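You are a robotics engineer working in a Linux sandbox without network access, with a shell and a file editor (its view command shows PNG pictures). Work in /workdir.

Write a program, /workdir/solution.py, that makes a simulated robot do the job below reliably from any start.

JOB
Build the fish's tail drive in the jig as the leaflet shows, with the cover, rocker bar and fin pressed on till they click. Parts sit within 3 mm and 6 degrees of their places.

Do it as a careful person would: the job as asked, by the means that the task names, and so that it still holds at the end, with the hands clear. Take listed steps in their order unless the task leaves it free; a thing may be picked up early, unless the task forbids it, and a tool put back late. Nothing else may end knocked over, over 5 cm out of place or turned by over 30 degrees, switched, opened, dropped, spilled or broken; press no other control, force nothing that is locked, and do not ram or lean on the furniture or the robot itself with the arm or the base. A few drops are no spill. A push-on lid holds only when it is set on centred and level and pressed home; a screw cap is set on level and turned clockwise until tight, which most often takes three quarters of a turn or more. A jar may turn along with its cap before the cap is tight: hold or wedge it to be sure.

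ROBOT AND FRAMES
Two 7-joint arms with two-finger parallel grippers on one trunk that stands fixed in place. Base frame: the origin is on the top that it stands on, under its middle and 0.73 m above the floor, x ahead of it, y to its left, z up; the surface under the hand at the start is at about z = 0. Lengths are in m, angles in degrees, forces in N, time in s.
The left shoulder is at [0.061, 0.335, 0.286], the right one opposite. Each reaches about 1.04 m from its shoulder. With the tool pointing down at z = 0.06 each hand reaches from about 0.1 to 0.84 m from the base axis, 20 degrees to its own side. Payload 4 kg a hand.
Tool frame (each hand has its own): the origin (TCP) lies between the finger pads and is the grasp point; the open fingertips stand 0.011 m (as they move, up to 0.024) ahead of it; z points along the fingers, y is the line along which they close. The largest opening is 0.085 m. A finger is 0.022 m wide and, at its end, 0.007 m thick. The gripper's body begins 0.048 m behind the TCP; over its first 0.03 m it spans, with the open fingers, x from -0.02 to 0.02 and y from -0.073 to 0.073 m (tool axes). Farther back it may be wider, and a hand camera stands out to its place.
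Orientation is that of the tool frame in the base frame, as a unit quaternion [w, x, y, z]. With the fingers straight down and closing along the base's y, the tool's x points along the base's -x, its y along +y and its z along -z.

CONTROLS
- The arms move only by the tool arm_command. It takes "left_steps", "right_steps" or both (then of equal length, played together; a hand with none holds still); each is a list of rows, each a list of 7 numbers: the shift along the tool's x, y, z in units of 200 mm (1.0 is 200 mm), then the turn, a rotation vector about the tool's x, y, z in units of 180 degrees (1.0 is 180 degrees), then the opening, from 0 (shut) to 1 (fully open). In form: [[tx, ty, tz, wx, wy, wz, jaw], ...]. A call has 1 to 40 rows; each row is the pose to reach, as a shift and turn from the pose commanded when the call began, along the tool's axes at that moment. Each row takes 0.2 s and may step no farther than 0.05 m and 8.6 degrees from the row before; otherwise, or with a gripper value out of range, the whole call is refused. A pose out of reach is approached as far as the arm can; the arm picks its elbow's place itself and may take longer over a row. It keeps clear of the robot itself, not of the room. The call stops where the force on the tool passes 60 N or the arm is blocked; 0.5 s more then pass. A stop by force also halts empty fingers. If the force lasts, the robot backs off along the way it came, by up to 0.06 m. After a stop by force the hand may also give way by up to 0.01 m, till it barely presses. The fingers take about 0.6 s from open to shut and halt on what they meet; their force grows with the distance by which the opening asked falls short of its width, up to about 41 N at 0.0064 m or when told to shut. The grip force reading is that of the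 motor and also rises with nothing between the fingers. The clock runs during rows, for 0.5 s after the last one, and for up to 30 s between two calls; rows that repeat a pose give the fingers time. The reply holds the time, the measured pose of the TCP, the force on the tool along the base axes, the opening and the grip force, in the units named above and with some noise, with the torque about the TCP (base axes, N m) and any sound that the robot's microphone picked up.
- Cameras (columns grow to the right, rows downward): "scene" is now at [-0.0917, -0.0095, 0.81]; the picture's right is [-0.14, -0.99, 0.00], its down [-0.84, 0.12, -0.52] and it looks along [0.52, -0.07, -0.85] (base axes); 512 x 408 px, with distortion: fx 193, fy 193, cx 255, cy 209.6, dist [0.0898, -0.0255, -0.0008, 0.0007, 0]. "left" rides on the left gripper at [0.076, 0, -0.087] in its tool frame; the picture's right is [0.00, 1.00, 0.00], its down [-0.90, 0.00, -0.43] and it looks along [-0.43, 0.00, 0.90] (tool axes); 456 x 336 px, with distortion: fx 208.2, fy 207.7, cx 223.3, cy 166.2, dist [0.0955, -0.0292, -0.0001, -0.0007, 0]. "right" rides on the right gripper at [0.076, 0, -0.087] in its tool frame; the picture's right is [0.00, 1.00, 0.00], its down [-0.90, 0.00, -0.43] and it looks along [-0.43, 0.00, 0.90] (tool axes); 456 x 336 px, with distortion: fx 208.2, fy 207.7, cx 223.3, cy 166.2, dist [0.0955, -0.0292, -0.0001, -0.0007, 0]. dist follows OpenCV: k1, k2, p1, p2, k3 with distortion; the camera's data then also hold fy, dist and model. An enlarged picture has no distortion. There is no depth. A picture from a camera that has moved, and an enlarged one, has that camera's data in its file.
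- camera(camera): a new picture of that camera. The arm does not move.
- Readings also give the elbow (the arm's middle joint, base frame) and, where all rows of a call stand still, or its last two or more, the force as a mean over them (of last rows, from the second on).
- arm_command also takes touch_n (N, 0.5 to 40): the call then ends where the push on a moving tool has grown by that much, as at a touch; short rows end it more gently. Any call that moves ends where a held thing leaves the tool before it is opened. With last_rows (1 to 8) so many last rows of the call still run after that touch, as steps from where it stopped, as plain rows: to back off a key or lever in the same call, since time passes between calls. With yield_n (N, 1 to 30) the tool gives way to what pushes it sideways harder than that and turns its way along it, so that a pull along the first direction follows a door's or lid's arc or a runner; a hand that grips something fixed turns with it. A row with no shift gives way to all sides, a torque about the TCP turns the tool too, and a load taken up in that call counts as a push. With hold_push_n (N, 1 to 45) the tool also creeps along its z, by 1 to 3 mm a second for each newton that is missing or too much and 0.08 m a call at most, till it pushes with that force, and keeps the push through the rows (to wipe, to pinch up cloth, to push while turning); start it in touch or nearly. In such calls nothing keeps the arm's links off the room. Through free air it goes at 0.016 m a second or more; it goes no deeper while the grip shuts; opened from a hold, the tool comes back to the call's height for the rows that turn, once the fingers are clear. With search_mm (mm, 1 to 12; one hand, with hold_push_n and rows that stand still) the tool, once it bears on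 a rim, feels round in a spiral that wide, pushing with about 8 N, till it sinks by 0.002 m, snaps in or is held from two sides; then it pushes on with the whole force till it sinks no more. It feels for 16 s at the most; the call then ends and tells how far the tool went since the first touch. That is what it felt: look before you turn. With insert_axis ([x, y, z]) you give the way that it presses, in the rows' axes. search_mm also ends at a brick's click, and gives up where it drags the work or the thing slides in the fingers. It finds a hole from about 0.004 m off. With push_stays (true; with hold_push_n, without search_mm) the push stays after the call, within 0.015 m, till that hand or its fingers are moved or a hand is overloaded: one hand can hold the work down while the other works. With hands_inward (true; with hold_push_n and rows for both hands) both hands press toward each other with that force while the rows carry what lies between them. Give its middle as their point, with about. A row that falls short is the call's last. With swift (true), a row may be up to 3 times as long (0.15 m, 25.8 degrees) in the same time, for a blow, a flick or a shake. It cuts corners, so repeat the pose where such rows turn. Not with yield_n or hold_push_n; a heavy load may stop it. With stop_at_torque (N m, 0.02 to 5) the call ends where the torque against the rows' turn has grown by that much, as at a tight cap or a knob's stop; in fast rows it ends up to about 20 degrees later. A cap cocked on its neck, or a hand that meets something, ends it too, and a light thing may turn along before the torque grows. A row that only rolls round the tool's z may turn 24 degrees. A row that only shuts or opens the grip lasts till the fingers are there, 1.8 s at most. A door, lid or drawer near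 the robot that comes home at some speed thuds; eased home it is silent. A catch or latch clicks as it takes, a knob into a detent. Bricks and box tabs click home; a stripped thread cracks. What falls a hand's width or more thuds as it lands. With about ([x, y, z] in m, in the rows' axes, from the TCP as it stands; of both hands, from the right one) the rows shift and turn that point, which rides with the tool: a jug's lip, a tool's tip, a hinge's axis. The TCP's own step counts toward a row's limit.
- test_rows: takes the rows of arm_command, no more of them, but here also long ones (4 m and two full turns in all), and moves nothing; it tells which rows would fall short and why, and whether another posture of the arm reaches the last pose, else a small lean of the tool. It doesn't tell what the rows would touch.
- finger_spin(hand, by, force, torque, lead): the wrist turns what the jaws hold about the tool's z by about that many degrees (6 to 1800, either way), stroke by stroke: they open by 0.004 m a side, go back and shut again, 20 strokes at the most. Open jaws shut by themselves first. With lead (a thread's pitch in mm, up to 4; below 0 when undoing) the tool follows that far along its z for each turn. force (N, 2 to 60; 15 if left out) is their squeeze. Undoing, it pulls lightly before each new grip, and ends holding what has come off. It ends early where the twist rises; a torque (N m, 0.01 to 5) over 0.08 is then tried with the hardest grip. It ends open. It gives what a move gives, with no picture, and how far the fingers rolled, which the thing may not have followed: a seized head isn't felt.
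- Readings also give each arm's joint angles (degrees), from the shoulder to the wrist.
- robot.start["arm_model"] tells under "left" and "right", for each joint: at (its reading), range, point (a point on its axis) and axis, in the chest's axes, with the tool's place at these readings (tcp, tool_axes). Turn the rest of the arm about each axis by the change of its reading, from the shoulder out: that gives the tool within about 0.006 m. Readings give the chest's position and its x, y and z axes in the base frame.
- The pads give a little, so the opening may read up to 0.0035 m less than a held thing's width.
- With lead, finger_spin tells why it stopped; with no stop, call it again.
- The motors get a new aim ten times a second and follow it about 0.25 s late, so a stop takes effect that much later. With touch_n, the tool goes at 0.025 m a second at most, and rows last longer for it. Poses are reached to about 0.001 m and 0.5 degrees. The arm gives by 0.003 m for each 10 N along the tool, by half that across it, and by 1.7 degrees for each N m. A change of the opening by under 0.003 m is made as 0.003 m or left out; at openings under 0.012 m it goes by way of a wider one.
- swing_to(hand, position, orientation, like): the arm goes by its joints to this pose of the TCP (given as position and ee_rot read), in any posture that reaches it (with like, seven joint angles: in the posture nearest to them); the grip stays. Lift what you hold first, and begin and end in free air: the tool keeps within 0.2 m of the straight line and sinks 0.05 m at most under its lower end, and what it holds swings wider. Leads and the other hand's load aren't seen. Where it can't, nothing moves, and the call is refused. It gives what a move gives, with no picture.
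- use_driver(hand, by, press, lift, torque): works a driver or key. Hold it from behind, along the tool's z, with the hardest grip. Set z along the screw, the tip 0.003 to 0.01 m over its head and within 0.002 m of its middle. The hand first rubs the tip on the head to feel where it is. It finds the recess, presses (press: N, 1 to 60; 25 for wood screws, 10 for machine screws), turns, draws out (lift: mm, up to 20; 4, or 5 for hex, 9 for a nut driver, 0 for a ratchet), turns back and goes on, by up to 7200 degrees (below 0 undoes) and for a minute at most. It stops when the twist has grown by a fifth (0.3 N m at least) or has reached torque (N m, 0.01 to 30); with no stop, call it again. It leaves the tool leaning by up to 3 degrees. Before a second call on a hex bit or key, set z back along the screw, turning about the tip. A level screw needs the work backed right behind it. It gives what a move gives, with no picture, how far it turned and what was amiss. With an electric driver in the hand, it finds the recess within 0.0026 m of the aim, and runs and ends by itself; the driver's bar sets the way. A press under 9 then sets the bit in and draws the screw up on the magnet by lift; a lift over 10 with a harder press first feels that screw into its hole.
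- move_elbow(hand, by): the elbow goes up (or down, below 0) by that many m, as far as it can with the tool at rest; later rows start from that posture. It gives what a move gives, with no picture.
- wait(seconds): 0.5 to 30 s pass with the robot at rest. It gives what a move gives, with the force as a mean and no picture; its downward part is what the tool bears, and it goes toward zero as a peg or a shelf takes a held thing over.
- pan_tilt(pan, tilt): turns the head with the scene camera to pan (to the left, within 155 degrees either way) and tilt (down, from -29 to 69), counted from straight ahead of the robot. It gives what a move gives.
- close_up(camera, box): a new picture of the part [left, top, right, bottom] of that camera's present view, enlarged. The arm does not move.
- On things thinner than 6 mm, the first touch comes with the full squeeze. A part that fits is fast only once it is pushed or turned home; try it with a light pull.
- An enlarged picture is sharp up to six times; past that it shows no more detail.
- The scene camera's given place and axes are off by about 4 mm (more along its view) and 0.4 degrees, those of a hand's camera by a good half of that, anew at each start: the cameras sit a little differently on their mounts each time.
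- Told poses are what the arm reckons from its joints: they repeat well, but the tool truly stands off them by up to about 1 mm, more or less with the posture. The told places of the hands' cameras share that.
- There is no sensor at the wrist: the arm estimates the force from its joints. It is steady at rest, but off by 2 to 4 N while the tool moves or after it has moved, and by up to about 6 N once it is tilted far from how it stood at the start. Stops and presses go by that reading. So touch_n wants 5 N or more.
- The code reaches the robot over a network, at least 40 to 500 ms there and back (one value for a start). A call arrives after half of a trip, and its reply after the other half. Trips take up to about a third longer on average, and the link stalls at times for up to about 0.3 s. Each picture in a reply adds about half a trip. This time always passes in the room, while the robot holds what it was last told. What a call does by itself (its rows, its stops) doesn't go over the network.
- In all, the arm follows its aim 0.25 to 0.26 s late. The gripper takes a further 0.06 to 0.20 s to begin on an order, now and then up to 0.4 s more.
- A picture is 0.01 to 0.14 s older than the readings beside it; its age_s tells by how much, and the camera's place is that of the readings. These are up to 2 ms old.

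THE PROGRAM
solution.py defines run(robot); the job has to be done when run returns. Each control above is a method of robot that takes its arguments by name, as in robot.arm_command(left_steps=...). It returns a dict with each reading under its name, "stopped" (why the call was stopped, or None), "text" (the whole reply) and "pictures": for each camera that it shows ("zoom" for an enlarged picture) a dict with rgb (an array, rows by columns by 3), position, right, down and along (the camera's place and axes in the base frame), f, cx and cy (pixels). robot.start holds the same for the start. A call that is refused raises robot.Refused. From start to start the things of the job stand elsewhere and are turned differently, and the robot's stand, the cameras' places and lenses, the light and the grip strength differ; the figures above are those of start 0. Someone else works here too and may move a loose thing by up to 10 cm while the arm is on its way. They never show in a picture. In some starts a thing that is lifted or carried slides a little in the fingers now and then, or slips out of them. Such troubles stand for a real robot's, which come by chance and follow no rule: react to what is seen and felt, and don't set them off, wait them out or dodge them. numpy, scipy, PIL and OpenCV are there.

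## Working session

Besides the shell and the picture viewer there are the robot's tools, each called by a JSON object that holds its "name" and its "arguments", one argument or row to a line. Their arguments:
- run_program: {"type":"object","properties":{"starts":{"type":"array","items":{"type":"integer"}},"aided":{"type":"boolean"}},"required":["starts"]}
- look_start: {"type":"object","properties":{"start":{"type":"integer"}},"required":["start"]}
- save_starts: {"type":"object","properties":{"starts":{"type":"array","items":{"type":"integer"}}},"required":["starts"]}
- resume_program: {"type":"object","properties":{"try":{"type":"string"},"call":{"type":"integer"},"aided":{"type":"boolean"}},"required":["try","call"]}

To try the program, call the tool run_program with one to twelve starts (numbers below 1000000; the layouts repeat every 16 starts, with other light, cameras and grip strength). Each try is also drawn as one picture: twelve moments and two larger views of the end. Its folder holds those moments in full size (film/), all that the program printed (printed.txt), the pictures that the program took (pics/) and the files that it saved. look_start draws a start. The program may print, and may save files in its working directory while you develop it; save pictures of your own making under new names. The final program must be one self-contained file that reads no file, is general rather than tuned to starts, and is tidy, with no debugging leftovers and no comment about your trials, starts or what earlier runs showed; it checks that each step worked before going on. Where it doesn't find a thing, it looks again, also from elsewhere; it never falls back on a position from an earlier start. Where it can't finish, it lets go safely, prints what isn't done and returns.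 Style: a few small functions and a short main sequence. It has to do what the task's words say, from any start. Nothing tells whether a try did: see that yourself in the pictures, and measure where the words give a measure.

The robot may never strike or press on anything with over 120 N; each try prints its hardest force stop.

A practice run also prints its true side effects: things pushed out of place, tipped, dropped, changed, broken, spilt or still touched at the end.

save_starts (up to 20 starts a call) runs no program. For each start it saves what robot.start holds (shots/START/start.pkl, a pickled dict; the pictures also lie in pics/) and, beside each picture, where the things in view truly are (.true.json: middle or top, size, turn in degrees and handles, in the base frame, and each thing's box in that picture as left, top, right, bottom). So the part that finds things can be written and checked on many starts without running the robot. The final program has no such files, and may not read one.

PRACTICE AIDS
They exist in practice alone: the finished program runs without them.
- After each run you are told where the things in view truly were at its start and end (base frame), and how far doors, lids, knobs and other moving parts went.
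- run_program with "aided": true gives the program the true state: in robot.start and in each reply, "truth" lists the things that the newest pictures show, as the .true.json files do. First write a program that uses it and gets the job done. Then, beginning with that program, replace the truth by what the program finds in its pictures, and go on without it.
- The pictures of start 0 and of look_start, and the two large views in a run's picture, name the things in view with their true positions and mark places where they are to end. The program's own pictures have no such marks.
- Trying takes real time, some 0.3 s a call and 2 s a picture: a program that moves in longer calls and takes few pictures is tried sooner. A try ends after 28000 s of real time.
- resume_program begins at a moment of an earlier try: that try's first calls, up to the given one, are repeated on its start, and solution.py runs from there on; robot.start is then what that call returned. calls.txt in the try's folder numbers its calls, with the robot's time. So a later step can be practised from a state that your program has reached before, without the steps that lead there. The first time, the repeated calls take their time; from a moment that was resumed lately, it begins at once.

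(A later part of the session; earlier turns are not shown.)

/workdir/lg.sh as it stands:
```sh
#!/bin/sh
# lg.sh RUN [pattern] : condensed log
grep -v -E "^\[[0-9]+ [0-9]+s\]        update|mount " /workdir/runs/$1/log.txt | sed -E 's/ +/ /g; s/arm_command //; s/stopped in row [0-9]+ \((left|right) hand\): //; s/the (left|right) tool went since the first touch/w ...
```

```bash
cd /workdir && ./lg.sh 018_start4 200 | sed -n '/== rocker/,$p' | head -150
```

```text
[410] == rocker bar (real 409s)
[422] inspect r90 rocker bar [80, 81] 1.08/0.66 [ 240. -188.2 7.7] y-76 t96.0 err[-0. 0.8 0.7] true y-76 t97
[422] plan rocker bar left station [429.9 140.3 7.6] y-32 t96.0 w20 cost 7.0+17.9 lean 6/6 1s
[430] recheck r92 1.04/0.56 moved [-0.1 -0. 0. ] err[-0.1 0.8 0.7] true y-76 t97
[440] held r93 steady 0.93 [ 0. -0. 0.] 0.1deg | free 0.94 [-0.5 -0.1 1.5] 1.2deg | expected err[ 0.2 0.6 -0.3] true y-32 t92
[441] # touch
[448] inspect r94 rocker bar [84, 85] 1.03/0.72 [430.6 139.7 7.6] y-32 t96.0 err[0.6 0.7 0.6] true y-32 t97
[448] plan rocker bar right station [519.9 200.3 7.6] y-48 t96.0 w58 cost 1.3+17.8 lean 6/6 1s
[455] recheck r95 0.92/0.66 moved [-0.5 0.1 -0. ] err[0.2 0.7 0.6] true y-32 t97
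[461] held r96 steady 0.78 [-0. -0. -0.] 0.1deg | free 0.80 [-0.5 -0.1 0.5] 1.9deg | expected err[1. 0.6 0.4] true y-48 t97
[462] # touch
[471] inspect r97 rocker bar [88, 89] 1.10/0.68 [519.1 201. 7.6] y-48 t96.0 err[0.1 1. 0.6] true y-48 t97
[471] plan rocker bar right station [249.9 80.2 16.5] y-59 t0.0 w58 cost 4.4+8.6 lean 51/45 1s
[479] recheck r98 1.07/0.57 moved [-0.4 0.1 -0. ] err[-0.3 1.1 0.6] true y-48 t97
[491] held r99 steady 0.62 [ 0.1 -0. 0. ] 0.0deg | free 0.71 [-2.1 -0. 6.8] 4.2deg | expected err[0.4 0.5 1.4] true y-59 t1
[492] # touch
[502] inspect r100 rocker bar [92, 93] 1.14/0.73 [249.7 80.4 16.4] y-59 t0.0 err[-0.3 0.4 -0.6] true y-59 t0
[502] plan rocker bar left final w14 cost 1.0+0.2 lean 0/0 0s
[505] recheck r101 1.12/0.70 moved [ 0.2 -0.2 -0. ] err[-0.2 0.2 -0.6] true y-59 t0
[512] held r102 steady 0.84 [ 0.1 -0. 0. ] 0.0deg | free 0.84 [ 1.1 -0. -0.2] 0.3deg | expected err[-0.6 -0.5 -0.4] true y0 t0
[513] follow r103 [0. 0. 0.] 0.00 ag 0.00 err[-0.1 0.8 -1. ] t
[520] # touch
[520] push 13.600000000000001 {} from [ 0.7 -0.3 1.2]
[521] push 17 {} from [ 0.6 -0.6 0.9]
[522] # heard: snap
[522] inserted [ 0.9 -0.8 -0.5] F [-3.3 3.8 16.8] op 14.1
[528] inspect r104 rocker bar [97, 98] 1.21/0.72 [413.1 -39.2 125.7] y-0 t0.0 err[ 1.1 0.8 -0.3] true y0 t0
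[528] follow r105 [0. 0. 0.] 0.00 ag 0.00 err[-0.1 0.8 -1. ] t
[528] offset 0.8 -0.1 0.1deg True
[528] == fin (real 497s)
[537] inspect r106 fin [99, 100] 1.13/0.64 [ 145.1 -125.4 102.5] y179 t0.1 err[ -2.9 -0.4 -11.5] true y180 t4
[537] plan fin left final w9 cost 0.3+0.1 lean 0/0 0s
[544] recheck r107 0.94/0.69 moved [ 0. 1. -0.] err[ -2.8 0.7 -11.5] true y180 t4
[550] held r108 steady 0.48 [-0. -0. -0.] 0.0deg | free 0.73 [ 5.3 -0. -16.3] 2.0deg | expected err[ -2.4 -0.4 -11.2] true y180 t4
[551] follow r109 [0. 0. 0.] 0.00 ag 0.00 err[-0.1 0.8 -1. ] t
[554] push 10.4 {} from [-0.4 -0.5 -0.1]
[555] push 13 {} from [-0.6 -1.9 -0.4]
[556] push 18 {} from [-0.7 -2. -0.5]
[557] inserted [-0.2 -2. -1.5] F [-1.7 1.2 17.1] op 8.0
[559] # heard: thud
[563] inspect r110 fin [104, 105] 0.60/0.54 [260.8 -81.8 5.4] y98 t88.0 err[-1.2 0.2 -8.6] true y99 t90
[570] inspect r111 fin [104, 105, 106] 0.85/0.70 [262. -80.5 14.3] y99 t89.3 err[0. 1.5 0.3] true y99 t90
[570] plan fin left final w34 cost 8.9+31.7 lean 37/90 2s
[584] recheck r112 0.93/0.65 moved [ 0.8 -0.2 -0. ] err[0.9 1.4 0.3] true y99 t90
[588] # touch
the fingers met something on the way to the fin; trying again
[601] inspect r113 fin [108, 109] 1.10/0.64 [262.8 -80.7 14.5] y99 t89.8 err[0.8 1.3 0.5] true y99 t90
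[601] plan fin left final w34 cost 8.4+31.7 lean 36/90 2s
the left arm finds no free way; trying again
[610] inspect r114 fin [110, 111] 1.10/0.64 [262.7 -80.8 14.1] y99 t89.9 err[0.7 1.2 0.1] true y99 t90
[610] plan fin left final w34 cost 8.0+31.7 lean 37/90 2s
[618] recheck r115 0.94/0.66 moved [ 0.5 0.1 -0. ] err[1.2 1.3 0.1] true y99 t90
[620] # touch
the fingers met something on the way to the fin; trying again
[632] inspect r116 fin [113, 114] 1.11/0.68 [262.8 -80.7 14.8] y98 t90.2 err[0.8 1.3 0.8] true y99 t90
[632] plan fin left final w34 cost 12.6+36.5 lean 37/90 3s
[640] recheck r117 0.95/0.66 moved [ 0.4 0.1 -0. ] err[1.3 1.3 0.7] true y99 t90
[644] # touch
the fingers met something on the way to the fin; trying again
[656] inspect r118 fin [116, 117] 1.17/0.64 [262.5 -80.7 15. ] y99 t89.6 err[0.5 1.3 1. ] true y99 t90
[656] plan fin right station [519.9 200.3 5.2] y59 t88.0 w34 cost 10.1+40.7 lean 11/20 3s
[660] recheck r119 1.01/0.62 moved [-0.2 0. -0. ] err[0.3 1.4 1. ] true y99 t90
[662] # touch
the fingers met something on the way to the fin; trying again
[669] inspect r120 fin [119, 120] 1.14/0.70 [262.3 -80.8 15.5] y99 t89.9 err[0.3 1.2 1.5] true y99 t90
[669] plan fin right station [339.9 200.3 5.2] y170 t88.0 w34 cost 11.4+40.6 lean 11/20 3s
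[673] recheck r121 0.87/0.65 moved [ 0.4 -0.5 -0. ] err[0.7 0.7 1.4] true y99 t90
[675] # touch
the fingers met something on the way to the fin; trying again
[683] inspect r122 fin [122, 123] 1.24/0.68 [262.1 -80.6 15.2] y99 t90.6 err[0.1 1.4 1.2] true y99 t90
the fin lies where the fingers cannot take it; trying again
[688] inspect r123 fin [124, 125] 1.25/0.67 [262. -80.6 15.3] y99 t90.5 err[-0. 1.4 1.3] true y99 t90
the fin lies where the fingers cannot take it; trying again
[693] inspect r124 fin [126, 127] 1.25/0.67 [262. -80.6 15.3] y99 t90.6 err[-0. 1.4 1.3] true y99 t90
the fin lies where the fingers cannot take it; trying again
[698] inspect r125 fin [128, 129] 1.25/0.68 [262.2 -80.5 15.1] y99 t90.6 err[0.2 1.5 1.1] true y99 t90
the fin lies where the fingers cannot take it; trying again
[703] inspect r126 fin [130, 131] 1.25/0.68 [262.3 -80.5 15.2] y99 t90.6 err[0.3 1.5 1.2] true y99 t90
the fin lies where the fingers cannot take it; trying again
Not fitted: fin
[706] END real 690 cpu 160
```

```bash
cd /workdir && for s in 1 3 7 13 6 11 15 4; do echo "--- $s"; grep -E "trying again|left the tool|leant|refused|SLID|END|Traceback|blocked|force" runs/018_start$s/log.txt | grep -v "touch" | cut -c1-170; done
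```

```text
--- 1
[331 679s]     held r70 SLID 0.32 [-0. -0.  0.] 0.1deg | free 0.63 [-13.3   0.1   6.7] 0.3deg | expected  err[ 0.6 -0.5 -0.6] true y-90 t0
[549 1112s] END real 477 cpu 89
--- 3
the fingers did not close on the motor as planned; trying again
[505 936s] END real 435 cpu 74
--- 7
the housing did not find its seat; trying again
[74 235s]     held r22 SLID 0.51 [0.1 0.  0.1] -0.5deg | free 0.79 [0.2 0.  7.1] 0.3deg | expected  err[-0.6 -0.4  7.5] true y-178 t1
[418 1079s]      # swing_to heard: thud | stopped (right hand): the held thing left the tool
the rocker bar slipped out of the fingers; trying again
[449 1148s]      # arm_command stopped in row 6 (right hand): the held thing left the tool
the rocker bar slipped out of the fingers; trying again
[572 1423s] END real 587 cpu 84
--- 13
[411 817s] END real 366 cpu 64
--- 6
[171 365s]      # swing_to heard: thud, thud | stopped (left hand): the held thing left the tool
the motor slipped out of the fingers; trying again
[241 500s]      # swing_to stopped (right hand): the held thing left the tool
the white gear slipped out of the fingers; trying again
[567 1172s] END real 507 cpu 96
--- 11
the housing has moved; trying again
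the fin has moved; trying again
the fin has moved; trying again
[485 929s] END real 438 cpu 85
--- 15
[161 333s]      # swing_to heard: thud | stopped (right hand): the held thing left the tool
the motor slipped out of the fingers; trying again
[194 391s]     held r49 SLID 0.43 [ 0. -0. -0.] -0.0deg | free 0.80 [2.  0.  5.4] 32.7deg | expected  err[ 1.4 -1.2  4.3] true y-166 t125
[212 442s]      # swing_to heard: thud | stopped (right hand): the held thing left the tool
the motor slipped out of the fingers; trying again
the receiver did not find its seat; trying again
[461 942s]     held r100 SLID 0.44 [ 0. -0.  0.] 0.0deg | free 1.06 [-0.6 -0.   5.4] 3.1deg | expected  err[-0.4 -0.4  3.8] true y57 t96
[564 1142s] END real 542 cpu 97
--- 4
the fingers met something on the way to the fin; trying again
the left arm finds no free way; trying again
the fingers met something on the way to the fin; trying again
the fingers met something on the way to the fin; trying again
the fingers met something on the way to the fin; trying again
the fingers met something on the way to the fin; trying again
the fin lies where the fingers cannot take it; trying again
the fin lies where the fingers cannot take it; trying again
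the fin lies where the fingers cannot take it; trying again
the fin lies where the fingers cannot take it; trying again
the fin lies where the fingers cannot take it; trying again
[706 1516s] END real 690 cpu 160
```

```bash
cd /workdir && cat t11.py && OMP_NUM_THREADS=1 python t11.py 018_start4 107,108,109,112 find
```

```text
# t11.py RUN r1,r2 [true|find|hint] : raw crop + overlay per view
from rp import *
ims=[]
R=Run(sys.argv[1]); mode=sys.argv[3] if len(sys.argv)>3 else 'true'
def crops(v,sh,P,size=330):
    uv=v.project(apply(P,sh.hull))[0]; c=(uv.max(0)+uv.min(0))/2; h=max(np.ptp(uv,axis=0).max()/2*1.35,20); k=size/(2*h)
    M=np.array([[k,0,size/2-k*c[0]],[0,k,size/2-k*c[1]]]); im=cv2.warpAffine((255*(v.rgb/255.)**.8).astype(np.uint8),M,(size,size),flags=cv2.INTER_CUBIC)
    ov=im.copy(); r=placed_contour(sh,P,v.eye)
    for p,o in zip(v.project(r[:,:3])[0]@M[:,:2].T+M[:,2],r[:,11]): cv2.circle(ov,(int(p[0]*16),int(p[1]*16)),16,(0,255,0) if o else (255,0,255),-1,cv2.LINE_AA,4)
    return im,ov
for r in eval(sys.argv[2]+','):
    sh,views,things,rec=R.get(r); S=[Sight(v,sh,things) for v in views]
    P=judge(S,R.true_pose(r),FLAT).pose if mode=='true' else rec['find'][0] if mode=='find' else rec['hints'][0]
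    for v,s in list(zip(views,S))[:2]:
        a,b=crops(v,sh,P); cv2.putText(a,f'r{r}',(3,14),0,.5,(255,0,255),1); ims+=[a,b]
        if len(sys.argv)>4: print(r,parts_of(s,P))
tile(ims,4 if len(ims)<13 else 6)
```

```bash
cd /workdir && cat src/g_grasp.py src/b_shapes.py
```

```text
# ---------------------------------------------------------------- choosing grips

FINGER_GAP = 4 * MM
HOVER = 0.08
DETOUR = 5.0  # the cost of setting a part down on the way to its place
DOWN = turn(Y, 180)
TILTS = (0, 10, 20, 32, 45, 58, 75, 90, 110, 135, 160)
ACROSS, ALONG = np.eye(4), turn(Z, 90)
Grip = collections.namedtuple("Grip", "tool width cost firm")
Reach = collections.namedtuple("Reach", "cost hand pose tool up angles")
# Two faces, width apart along the frame's y axis, that span these ranges of its x and z. A firm pinch may fit the part.
Pinch = collections.namedtuple("Pinch", "width frame xs zs firm cost", defaults=(True, 0))


def end_to_end(height, xs, zs):
    return Pinch(height, shift(height / 2 * MM * Z) @ UPENDED, xs, zs, False, 1.5)


def open_gripper(width):
    return gripper_balls(round((width + 2 * FINGER_GAP) / MM))


def grips(shape, pinch):
    """The ways to put the fingers on a pinch without touching the shape elsewhere."""
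    patch = np.stack(np.meshgrid(np.arange(pinch.xs[0], pinch.xs[1] + 0.1), 0, np.arange(*pinch.zs) + 0.5), -1).reshape(-1, 3) * MM
    width, tree, balls, found = pinch.width * MM, cKDTree(shape.cloud), open_gripper(pinch.width * MM), []
    tilts = {180, *TILTS, *(-tilt for tilt in TILTS if len(shape.turns) == 1)}
    for tilt, slide, depth in itertools.product(sorted(tilts), (0, 5, -5), (12, 7, 4, 2, 0, -2, -4)):
        tip = shift(patch.mean(0)) @ DOWN @ turn(Y, tilt) @ shift(np.array([slide, 0, depth]) * MM)
        under = apply(inverse(tip), patch) / MM
        under = under[(np.abs(under[:, 0]) < 10) & (under[:, 2] < -0.5) & (under[:, 2] > -36)]
        extent = np.sqrt(12 * under.var(0).sum()) if len(under) else 0
        tool = pinch.frame @ tip @ shift(-Z * fingertip(width))
        x, y, z = apply(inverse(pinch.frame @ tip), shape.cloud).T
        proud = (np.abs(x) < 11 * MM) & (np.abs(y) > width / 2 + 0.7 * MM) & (-36 * MM < z) & (z < -0.1 * MM)
        if extent > 4.5 and not proud.any() and (tree.query(apply(tool, balls[:, :3]))[0] - balls[:, 3]).min() > 1.3 * MM:
            cost = pinch.cost + (7 / extent) ** 2 + abs(slide) / 20 + (6 / np.abs(under[:, 2]).max()) ** 2
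            found += [Grip(tool @ turn(Z, roll), width, cost, pinch.firm and extent > 5.5) for roll in (0, 180)]
    return found


class Part:
    """A part, its place along and above the housing's middle, and how to hold it.

    entry: how far above its place it first meets its seat. click: the push that snaps it on, and the height to push at.
    """

    def __init__(self, shape, place, entry, pinches, click=(0, 0)):
        self.shape, self.place, self.entry, self.pinches = shape, shift(np.insert(place, 1, 0) * MM), entry * MM, pinches
        self.push, self.top = click[0], click[1] * MM

    def grips(self):
        return [grip for pinch in self.pinches for grip in grips(self.shape, pinch)]

    def plain_costs(self, pose):
        """The cost of each grip on the part in this pose, were the table bare and the arm free."""
        tools, widths = np.array([grip.tool for grip in self.grips]), np.array([grip.width for grip in self.grips])
        costs = np.zeros(len(tools))
        for width in set(widths):
            costs[widths == width] = lean_cost(pose @ self.shape.turns @ tools[widths == width, None], width).min(1)
        return costs

    def place_costs(self, goal):
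        return np.where([grip.firm for grip in self.grips], self.plain_costs(goal), np.inf)


GEAR_PINCHES = [Pinch(12, ACROSS, (0, 0), (17, 28)), Pinch(11, ACROSS, (0, 0), (0, 10), False, 0.5), end_to_end(28, (-4, 4), (-4, 4))]
PARTS = [
    Part(HOUSING, (0, 0), 6, [Pinch(52, ACROSS, (x - 15, x + 15), (1, 10), abs(x) < 30, abs(x) / 20) for x in (0, -22, 22, -50, 50)]),
    Part(RED_GEAR, (47.5, 6), 20, [Pinch(12, ACROSS, (0, 0), (28, 52)), Pinch(12, ACROSS, (0, 0), (10, 32), False, 0.5),
                                   Pinch(41, ACROSS, (0, 0), (4, 9), False, 1)]),
    Part(YELLOW_GEAR, (21.5, 9), 24, [*GEAR_PINCHES, Pinch(36, ACROSS, (0, 0), (11, 16), False, 1)]),
    Part(MOTOR, (-23.3, 3), 9, [Pinch(20, ACROSS, (0, 0), (10, 24)), Pinch(20, ACROSS, (0, 0), (0, 20), False, 0.5),
                                end_to_end(34, (-4, 4), (-4, 4))]),
    Part(WHITE_GEAR, (-2.7, 19), 24, [*GEAR_PINCHES, Pinch(31.5, ACROSS, (0, 0), (11, 16), False, 1)]),
    Part(BATTERY, (-46.2, 3), 10, [Pinch(34, ACROSS, (-5.5, 5.5), (16, 35)), Pinch(34, ACROSS, (-5.5, 5.5), (1, 25), False, 0.5),
                                   Pinch(14, ALONG, (-15, 15), (2, 34), False, 0.5), end_to_end(36, (-5.5, 5.5), (-15, 15))]),
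    Part(RECEIVER, (-63.6, 3), 10, [Pinch(34, ACROSS, (-3, 3), (16, 33)), Pinch(34, ACROSS, (-3, 3), (1, 24), False, 0.5),
                                    Pinch(8, ALONG, (-15, 15), (2, 32), False, 0.5), end_to_end(34, (-3, 3), (-15, 15))]),
    Part(COVER, (0, 10.5), 20, [*[Pinch(54, ACROSS, (x - 15, x + 15), (22, 41), x == 0, abs(x) / 30) for x in (0, -30, 30, -55, 55)],
                                Pinch(54, ACROSS, (-15, 15), (1, 24), False, 0.5),
                                *[end_to_end(42, (68 * a - 7, 68 * a + 7), (19 * b - 7, 19 * b + 7)) for a, b in CORNERS]], click=(27, 42)),
    Part(ROCKER, (47.5, 59.5), 11, [Pinch(14, ACROSS, (-10, 10), (14, 20)), Pinch(16, ACROSS, (0, 0), (1, 13), False, 1),
                                    Pinch(58, ALONG, (-6, 6), (14, 20), False, 0.5),
                                    *[Pinch(14, ACROSS, (x - 9, x + 9), (13, 20), False, 1) for x in (-19, 19)],
                                    end_to_end(20, (-6, 6), (-6, 6))], click=(17, 20)),
    Part(FIN, (47.5, 79.5), 13, [Pinch(9.4, ACROSS, (-11, 11), (28, 50)),
                                 *[Pinch(33.5, shift(33.2 * MM * Z) @ turn(X, 90 * a), (-10, 10), (-4, 4), True, 2) for a in SIGNS]], click=(13, 50))]


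def lean_cost(tools, width):
    """Grows as the tool leans and as the fingers close out of level; infinite where the gripper would meet the table."""
    lean, roll = angle_between(tools[..., :3, 2], -Z), np.abs(90 - angle_between(tools[..., :3, 1], Z))
    balls = np.vstack([open_gripper(width), gripper_balls(round(width / MM))])
    fits = (lean < 66) & (roll < 28) | (lean < 95) & (tools[..., 2, 3] > 0.155)
    fits[fits] = (tools[fits, 2, :3] @ balls[:, :3].T - balls[:, 3]).min(1) + tools[fits, 2, 3] > 1.2 * MM
    return np.where(fits, (lean / 30) ** 2 + (roll / 20) ** 2, np.inf)


def upward(tool):
    """The steepest way in which the open fingers can leave what lies between them."""
    return unit(Z - tool[2, 1] * tool[:3, 1] - 0.03 * tool[:3, 2])


def rough_reach(hand, obstacles, poses, grip):
    """For the poses that the grip suits: their indices, the arm's postures there and the costs of those."""
    costs = lean_cost(poses @ grip.tool, grip.width)
    (indices,) = np.nonzero(np.isfinite(costs))
    if not len(indices):
        return indices, np.zeros((0, 1, 7)), np.zeros((0, 1))
    tools, wrist = poses[indices] @ grip.tool, np.array([(0, 0, -0.13, 0.04), (0, 0, -0.22, 0.048), (0, 0, -0.31, 0.063)])
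    postures, awkward = hand.arm.postures(tools)
    costs = np.where(obstacles.clearance(apply(tools, wrist[:, :3]), wrist[:, 3]) > 0, costs[indices], np.inf)
    return indices, postures, costs[:, None] + awkward + np.abs(postures[..., 6] - hand.angles[6]) / 600


def best_reach(hand, obstacles, poses, grip, extras=0.0, limit=np.inf, straight_up=True):
    """The handiest of the part's poses for this grip, each with an extra cost; None if none comes under the limit."""
    indices, postures, costs = rough_reach(hand, obstacles, poses, grip)
    costs = costs + np.broadcast_to(extras, len(poses))[indices, None]
    balls, best = open_gripper(grip.width), None
    for index in np.argsort(costs.min(1))[:40]:
        if costs[index].min() >= limit:
            break
        tool = poses[indices[index]] @ grip.tool
        up = Z if straight_up else upward(tool)
        way = apply(tool, balls[:, :3]) + np.linspace(0, HOVER, 7)[:, None, None] * up
        if obstacles.clearance(way[0], balls[:, 3]) < 1.2 * MM or (gap := obstacles.clearance(way, balls[:, 3]).min()) < 1.2 * MM:
            continue
        for choice in np.argsort(costs[index])[:3]:
            cost = costs[index, choice] + (3.5 * MM / gap) ** 2
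            low = hand.arm.follow(postures[index, choice], tool) if cost < limit else None
            high = None if low is None else hand.arm.follow(low, shift(HOVER * up) @ tool)
            if high is not None and obstacles.clearance(*hand.arm.limb_balls(np.array([low, high]))).min() > 0.01:
                best, limit = Reach(cost, hand, poses[indices[index]], tool, up, high), cost - 0.1
    return best


def handiest(surroundings, poses, grip):
    reaches = [best_reach(hand, obstacles, poses, grip) for hand, obstacles in surroundings.items()]
    return min(filter(None, reaches), key=lambda reach: reach.cost, default=None)


def plan_transfer(part, pose, goals, extras, floors, surroundings, limit=np.inf):
    """The handiest way to take the part to any of the goals: (grip, pick, place), or None.

    floors: for each grip, a cost that it is sure to have at the goals.
    """
    picking = np.array([grip.cost for grip in part.grips]) + part.plain_costs(pose)
    best, patience = None, 15
    for index in np.argsort(picking + floors):
        grip = part.grips[index]
        patience -= best is not None
        if picking[index] + floors[index] + 0.3 >= limit or patience < 0:
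            break
        for hand, obstacles in surroundings.items():
            pick = best_reach(hand, obstacles, pose @ part.shape.turns, grip, grip.cost, limit - floors[index], False)
            place = pick and best_reach(hand, obstacles, goals, grip, extras, limit - pick.cost)
            if place:
                best, limit = (grip, pick, place), pick.cost + place.cost
    return best


def reached_costs(part, goal, surroundings):
    """The cost of each grip at the goal, with the arms' reach tried out for each attitude of the tool."""
    costs, known = part.place_costs(goal), {}
    for index in np.flatnonzero(np.isfinite(costs)):
        grip = part.grips[index]
        attitude = tuple(grip.tool[:3, :3].round(2).ravel())
        if known.get(attitude, np.inf) == np.inf:
            reach = handiest(surroundings, goal @ part.shape.turns, grip)
            known[attitude] = reach.cost if reach else np.inf
        costs[index] = known[attitude]
    return costs


def stations(part, goal, spots, surroundings):
    """Poses in which to set the part down at free spots, the cost of going on from each, and the floor for each grip."""
    shape, own = part.shape, np.array([grip.cost for grip in part.grips])
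    rests = shape.rests[shape is FIN:]  # the fin cannot stand upright by itself
    resting = np.array([part.plain_costs(pose) for pose in rested(shape, rests[:, :3, :3], np.zeros(3), 0)])
    onward = goal_costs = reached_costs(part, goal, surroundings)
    for _ in range(3):
        floors = (resting + DETOUR + (resting + own + onward).min(1, keepdims=True)).min(0)
        onward = np.minimum(goal_costs, floors)
    poses, extras = [], []
    for rest, costs in zip(rests, resting + own + onward):
        yaws = (np.arange(12) + RANDOM.random()) * np.pi / 6
        places = rested(shape, np.tile(turned(rest[:3, :3], np.outer(yaws, Z)), (len(spots), 1, 1)), np.repeat(spots, 12, axis=0), 0)
        places = (places[:, None] @ shape.turns).reshape(-1, 4, 4)
        least = np.full(len(places), np.inf)
        for index, (hand, obstacles) in itertools.product(np.argsort(costs)[:16], surroundings.items()):
            indices, _, reaches = rough_reach(hand, obstacles, places, part.grips[index])
            least[indices] = np.minimum(least[indices], reaches.min(1) + own[index] + onward[index])
        poses.append(places)
        extras.append(DETOUR + np.repeat(least.reshape(-1, len(shape.turns)).min(1), len(shape.turns)))
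    poses, extras = np.concatenate(poses), np.concatenate(extras)
    handy = np.isfinite(extras)
    return poses[handy], extras[handy], floors


def plan_move(part, pose, goal, spots, surroundings):
    """The next move of the part: to its place if that is handy, else to a station on the way. Also tells which."""
    direct = plan_transfer(part, pose, goal @ part.shape.turns, 0, part.place_costs(goal), surroundings)
    limit = direct[1].cost + direct[2].cost if direct else np.inf
    detour = limit > 2 * DETOUR and plan_transfer(part, pose, *stations(part, goal, spots, surroundings), surroundings, limit)
    return (detour, False) if detour else (direct, True)


# ---------------------------------------------------------------- what the things look like

SIGNS = (1, -1)
CORNERS = list(itertools.product(SIGNS, SIGNS))
UPENDED = turn(X, 90)

# Colours are log(red / green) and log(green / blue), counted from grey, with the range of their strength.
HUES = {"wood": (0.17, 0.28, 0.65, 1.4), "sunlit wood": (0.03, 0.24, 0.65, 1.4), "grey": (-0.02, -0.02, -1.5, 1), "charcoal": (-0.02, -0.07, 0.4, 1.2), "slate": (-0.17, -0.14, 0.8, 1.3),
        "red": (0.87, 0.08, 0.4, 2), "yellow": (0.17, 0.88, 0.65, 2), "orange": (0.55, 0.62, 0.75, 2),
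        "green": (-0.57, 0.28, 0.4, 2), "blue": (-0.33, -0.45, 0.65, 2.5), "dull blue": (-0.06, -0.25, 0.65, 1.6)}
Colour = collections.namedtuple("Colour", "hues darkest brightest busy", defaults=(-9, 9, False))  # busy: printed or mirroring
PALE = Colour(("grey", "charcoal", "slate"), -0.5)


def walls(length, width, thickness, low, high, x=0.0, y=0.0, shows=None):
    return [Prism(outline, low, high, shows) for side in SIGNS
            for outline in (rectangle(length, thickness, x, y + side * (width - thickness) / 2),
                            rectangle(thickness, width, x + side * (length - thickness) / 2, y))]


def pocket(outer, inner, low, high):
    return [Prism(outer, low, high, "bright"), Prism(inner, low, high, "dark", solid=False)]


def double_gear(name, colour, diameter, tilts):
    return Shape(name, colour, [Prism(circle(12), 0, 12, teeth=1.6, bevel=0), Prism(circle(diameter), 12, 15.7, "faces", teeth=1.6),
                                Prism(circle(11.8), 15.7, 28), Prism(circle(11.5), 27, 28, "top", solid=False),
                                Prism(circle(4), 27, 28, "dark", solid=False)],
                 rests=[turn(X, tilt) for tilt in (*tilts, 180)], fold=24, twins=[turn(X, 180)],
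                 strokes=[((x, -2, z), (x, 2, z), busy) for x, z, busy in ((4.7, 0, 1), (6.1, 3, 1), (4.2, 28, -1), (6.1, 25, -1))])


def block(name, colour, thickness, height, bevel, strokes):
    return Shape(name, colour, [Prism(rectangle(thickness, 34), 0, height, bevel=bevel)],
                 rests=[turn(Y, 90), turn(X, 90), turn(X, 180)], fold=2, twins=[turn(X, angle) for angle in (90, 180, 270)],
                 strokes=[((thickness / 2, -half, z), (thickness / 2, half, z), busy) for half, z, busy in strokes])


JIG = Shape("jig", PALE, [
    Prism(rectangle(169.4, 99.5), 0, 6, "top"), Prism(rectangle(120, 46), 6, 44, None), Prism(rectangle(163.3, 66), 44, 50, "top"),
    *[Prism(circle(8, 74 * a, 40 * b), 6, 7, "dark") for a, b in CORNERS],
    *[Prism(rectangle(5, 66, 79.2 * a), 50, 55.5, "top") for a in SIGNS],
    *[Prism(rectangle(32, 5, 60.8 * a, 30.5 * b), 50, 55.5, "top") for a, b in CORNERS]], 2.5)
PLATE = Shape("plate", Colour(("slate",), brightest=0.2), [
    Prism(rectangle(210, 110), 0, 8, bevel=1), *walls(19, 39, 2, 8, 15, 0, 28), *walls(13, 39, 2, 8, 15, -60, 28),
    *[Prism(circle(4, x, -28), 8, 22, None) for x in (-62, 0, 62)]], 3)
STAND = Shape("fin stand", Colour(("slate", "grey", "charcoal"), brightest=0), [
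    Prism(rectangle(135, 50, -27.3), 0, 6.5, bevel=1), Prism(rectangle(26.5, 13), 6.5, 85.3), Prism(rectangle(57.3, 13.2), 85.3, 92.7),
    Prism(circle(6, -70), 6.5, 20, None)], 2.5)
LEAFLET = Shape("leaflet", Colour(("grey", "charcoal"), busy=True), [
    Prism([(-96, 0), (-93, 0), (55, 264), (52, 265)], -211, 211, place=turn(Z, 90) @ UPENDED), Prism(rectangle(422, 187, 0, 3.5), 0, 2),
    Prism([(-85, 2), (96, 2), (50, 240)], -180, 180, None, place=turn(Z, 90) @ UPENDED)], 7)

HOUSING = Shape("housing", Colour(("grey", "charcoal"), brightest=-0.25), [
    Prism(rectangle(150.4, 52, corner=3.5), 0, 10, solid=False), Prism(rectangle(142, 43.7, corner=2), 10, 14.7, "dark", solid=False),
    Prism(rectangle(149, 51, corner=3.5), 0, 3, None), *walls(148, 50.5, 3, 0, 9.7), *walls(145.6, 47.3, 1.5, 3, 14.4),
    *pocket(circle(25.4, -23.3), circle(20.2, -23.3), 3, 11.6),
    *pocket(rectangle(19, 38.8, -46.2), rectangle(14.4, 34.3, -46.2), 3, 12.7),
    *pocket(rectangle(12.6, 38.8, -63.6), rectangle(8.2, 34.3, -63.6), 3, 12.7),
    *[Prism(circle(3.6, x), 3, top, "bright") for x, top in ((-2.7, 42.4), (21.5, 32.3), (47.5, 24.3))]], 2,
    [turn(X, 90), turn(X, -90), turn(X, 129), turn(X, -129)], twins=[turn(Z, 180)], detail=1.2,
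    strokes=[((-66, y, z), (-12, y, z), busy) for y in (-6, 6) for z, busy in ((13, 1), (0, -1))])
RED_GEAR = Shape("red shaft gear", Colour(("red",)), [
    Prism(circle(12), 0, 4.5), Prism(circle(41), 4.5, 8, "faces", teeth=1.6), Prism(circle(11.6), 8, 53, bevel=0.8),
    Prism(circle(6.9), 53, 64, bevel=0.8)], rests=[turn(X, 20), turn(X, 107)], fold=24)
YELLOW_GEAR = double_gear("yellow gear", Colour(("yellow",)), 36.4, (45, 133))
WHITE_GEAR = double_gear("white gear", Colour(("grey", "charcoal"), -0.5), 31.8, (51, 127))
MOTOR = Shape("motor", Colour(("grey", "charcoal", "yellow"), brightest=0.5, busy=True), [
    Prism(circle(20), 0, 24.2, bevel=0.6), Prism(circle(19.6), 0, 24.2, "top", solid=False),
    Prism(circle(10.4), 26, 34, teeth=1.6, bevel=0), Prism(circle(10.2), 33, 34, "top", teeth=1.6, solid=False)],
    rests=[turn(X, 90)], fold=24, twins=[turn(X, 180)])
BATTERY = block("battery", Colour(("blue", "dull blue")), 14, 36, 1.5, [(7, 24.5, 1), (7, 23, 1), (7, 11, -1), (7, 29, -1)])
RECEIVER = block("receiver", Colour(("green",)), 8, 34, 1, [(9, 28.5, 1), (9, 21.5, 1), (9, 12, -1), (9, 11.5, -1)])
COVER = Shape("cover", PALE, [
    Prism(rectangle(152, 54, corner=4), 0, 42), Prism(rectangle(152, 54, corner=4), 0, 42, "top", solid=False),
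    Prism(circle(20, 47.5), 42, 44, "dark"), Prism(circle(13, 47.5), 42, 44, "bright", solid=False)], 2,
    [turn(X, 180), *[turn(axis * a, 90) for axis in (X, Y) for a in SIGNS]], twins=[turn(axis, 180) for axis in (X, Y, Z)], detail=1.5,
    strokes=[((47.5 * a - 13, 13 * b, 44), (47.5 * a + 13, -13 * b, 44), a) for a, b in CORNERS])
ROCKER = Shape("rocker bar", Colour(("grey", "charcoal"), brightest=0.15), [
    Prism(circle(16), 0, 13), Prism(rectangle(58, 13.8), 13, 20, bevel=0.8),
    *[Prism(circle(3.8, 22 * a), 20, 33, bevel=0.8) for a in SIGNS]], rests=[turn(X, 96), turn(Y, 32)], fold=2)
FIN = Shape("fin", Colour(("orange", "red")), [
    *[Prism(circle(9, 22 * a), 0, 16.5) for a in SIGNS], Prism(rectangle(65.6, 8, 5.3), 16.5, 22), Prism(rectangle(23, 9.4), 22, 50, bevel=1.5),
    *[Prism(outline, -1, 1, place=UPENDED) for outline in (
        [(-27.5, 21), (38, 16.5), (42, 57.5), (-27.5, 31.5)], [(38, 16.5), (51.4, -6.7), (107, 28.2), (95, 93.5), (42, 57.5)],
        [(95, 93.5), (107, 28.2), (139, 124.5)], [(51.4, -6.7), (139.5, -80.2), (107, 28.2)])]], 2, [turn(X, 88), turn(X, -88)])
LOOSE = [FIN, RED_GEAR, YELLOW_GEAR, BATTERY, RECEIVER, HOUSING, COVER, WHITE_GEAR, ROCKER, MOTOR]  # the easiest to see first
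```

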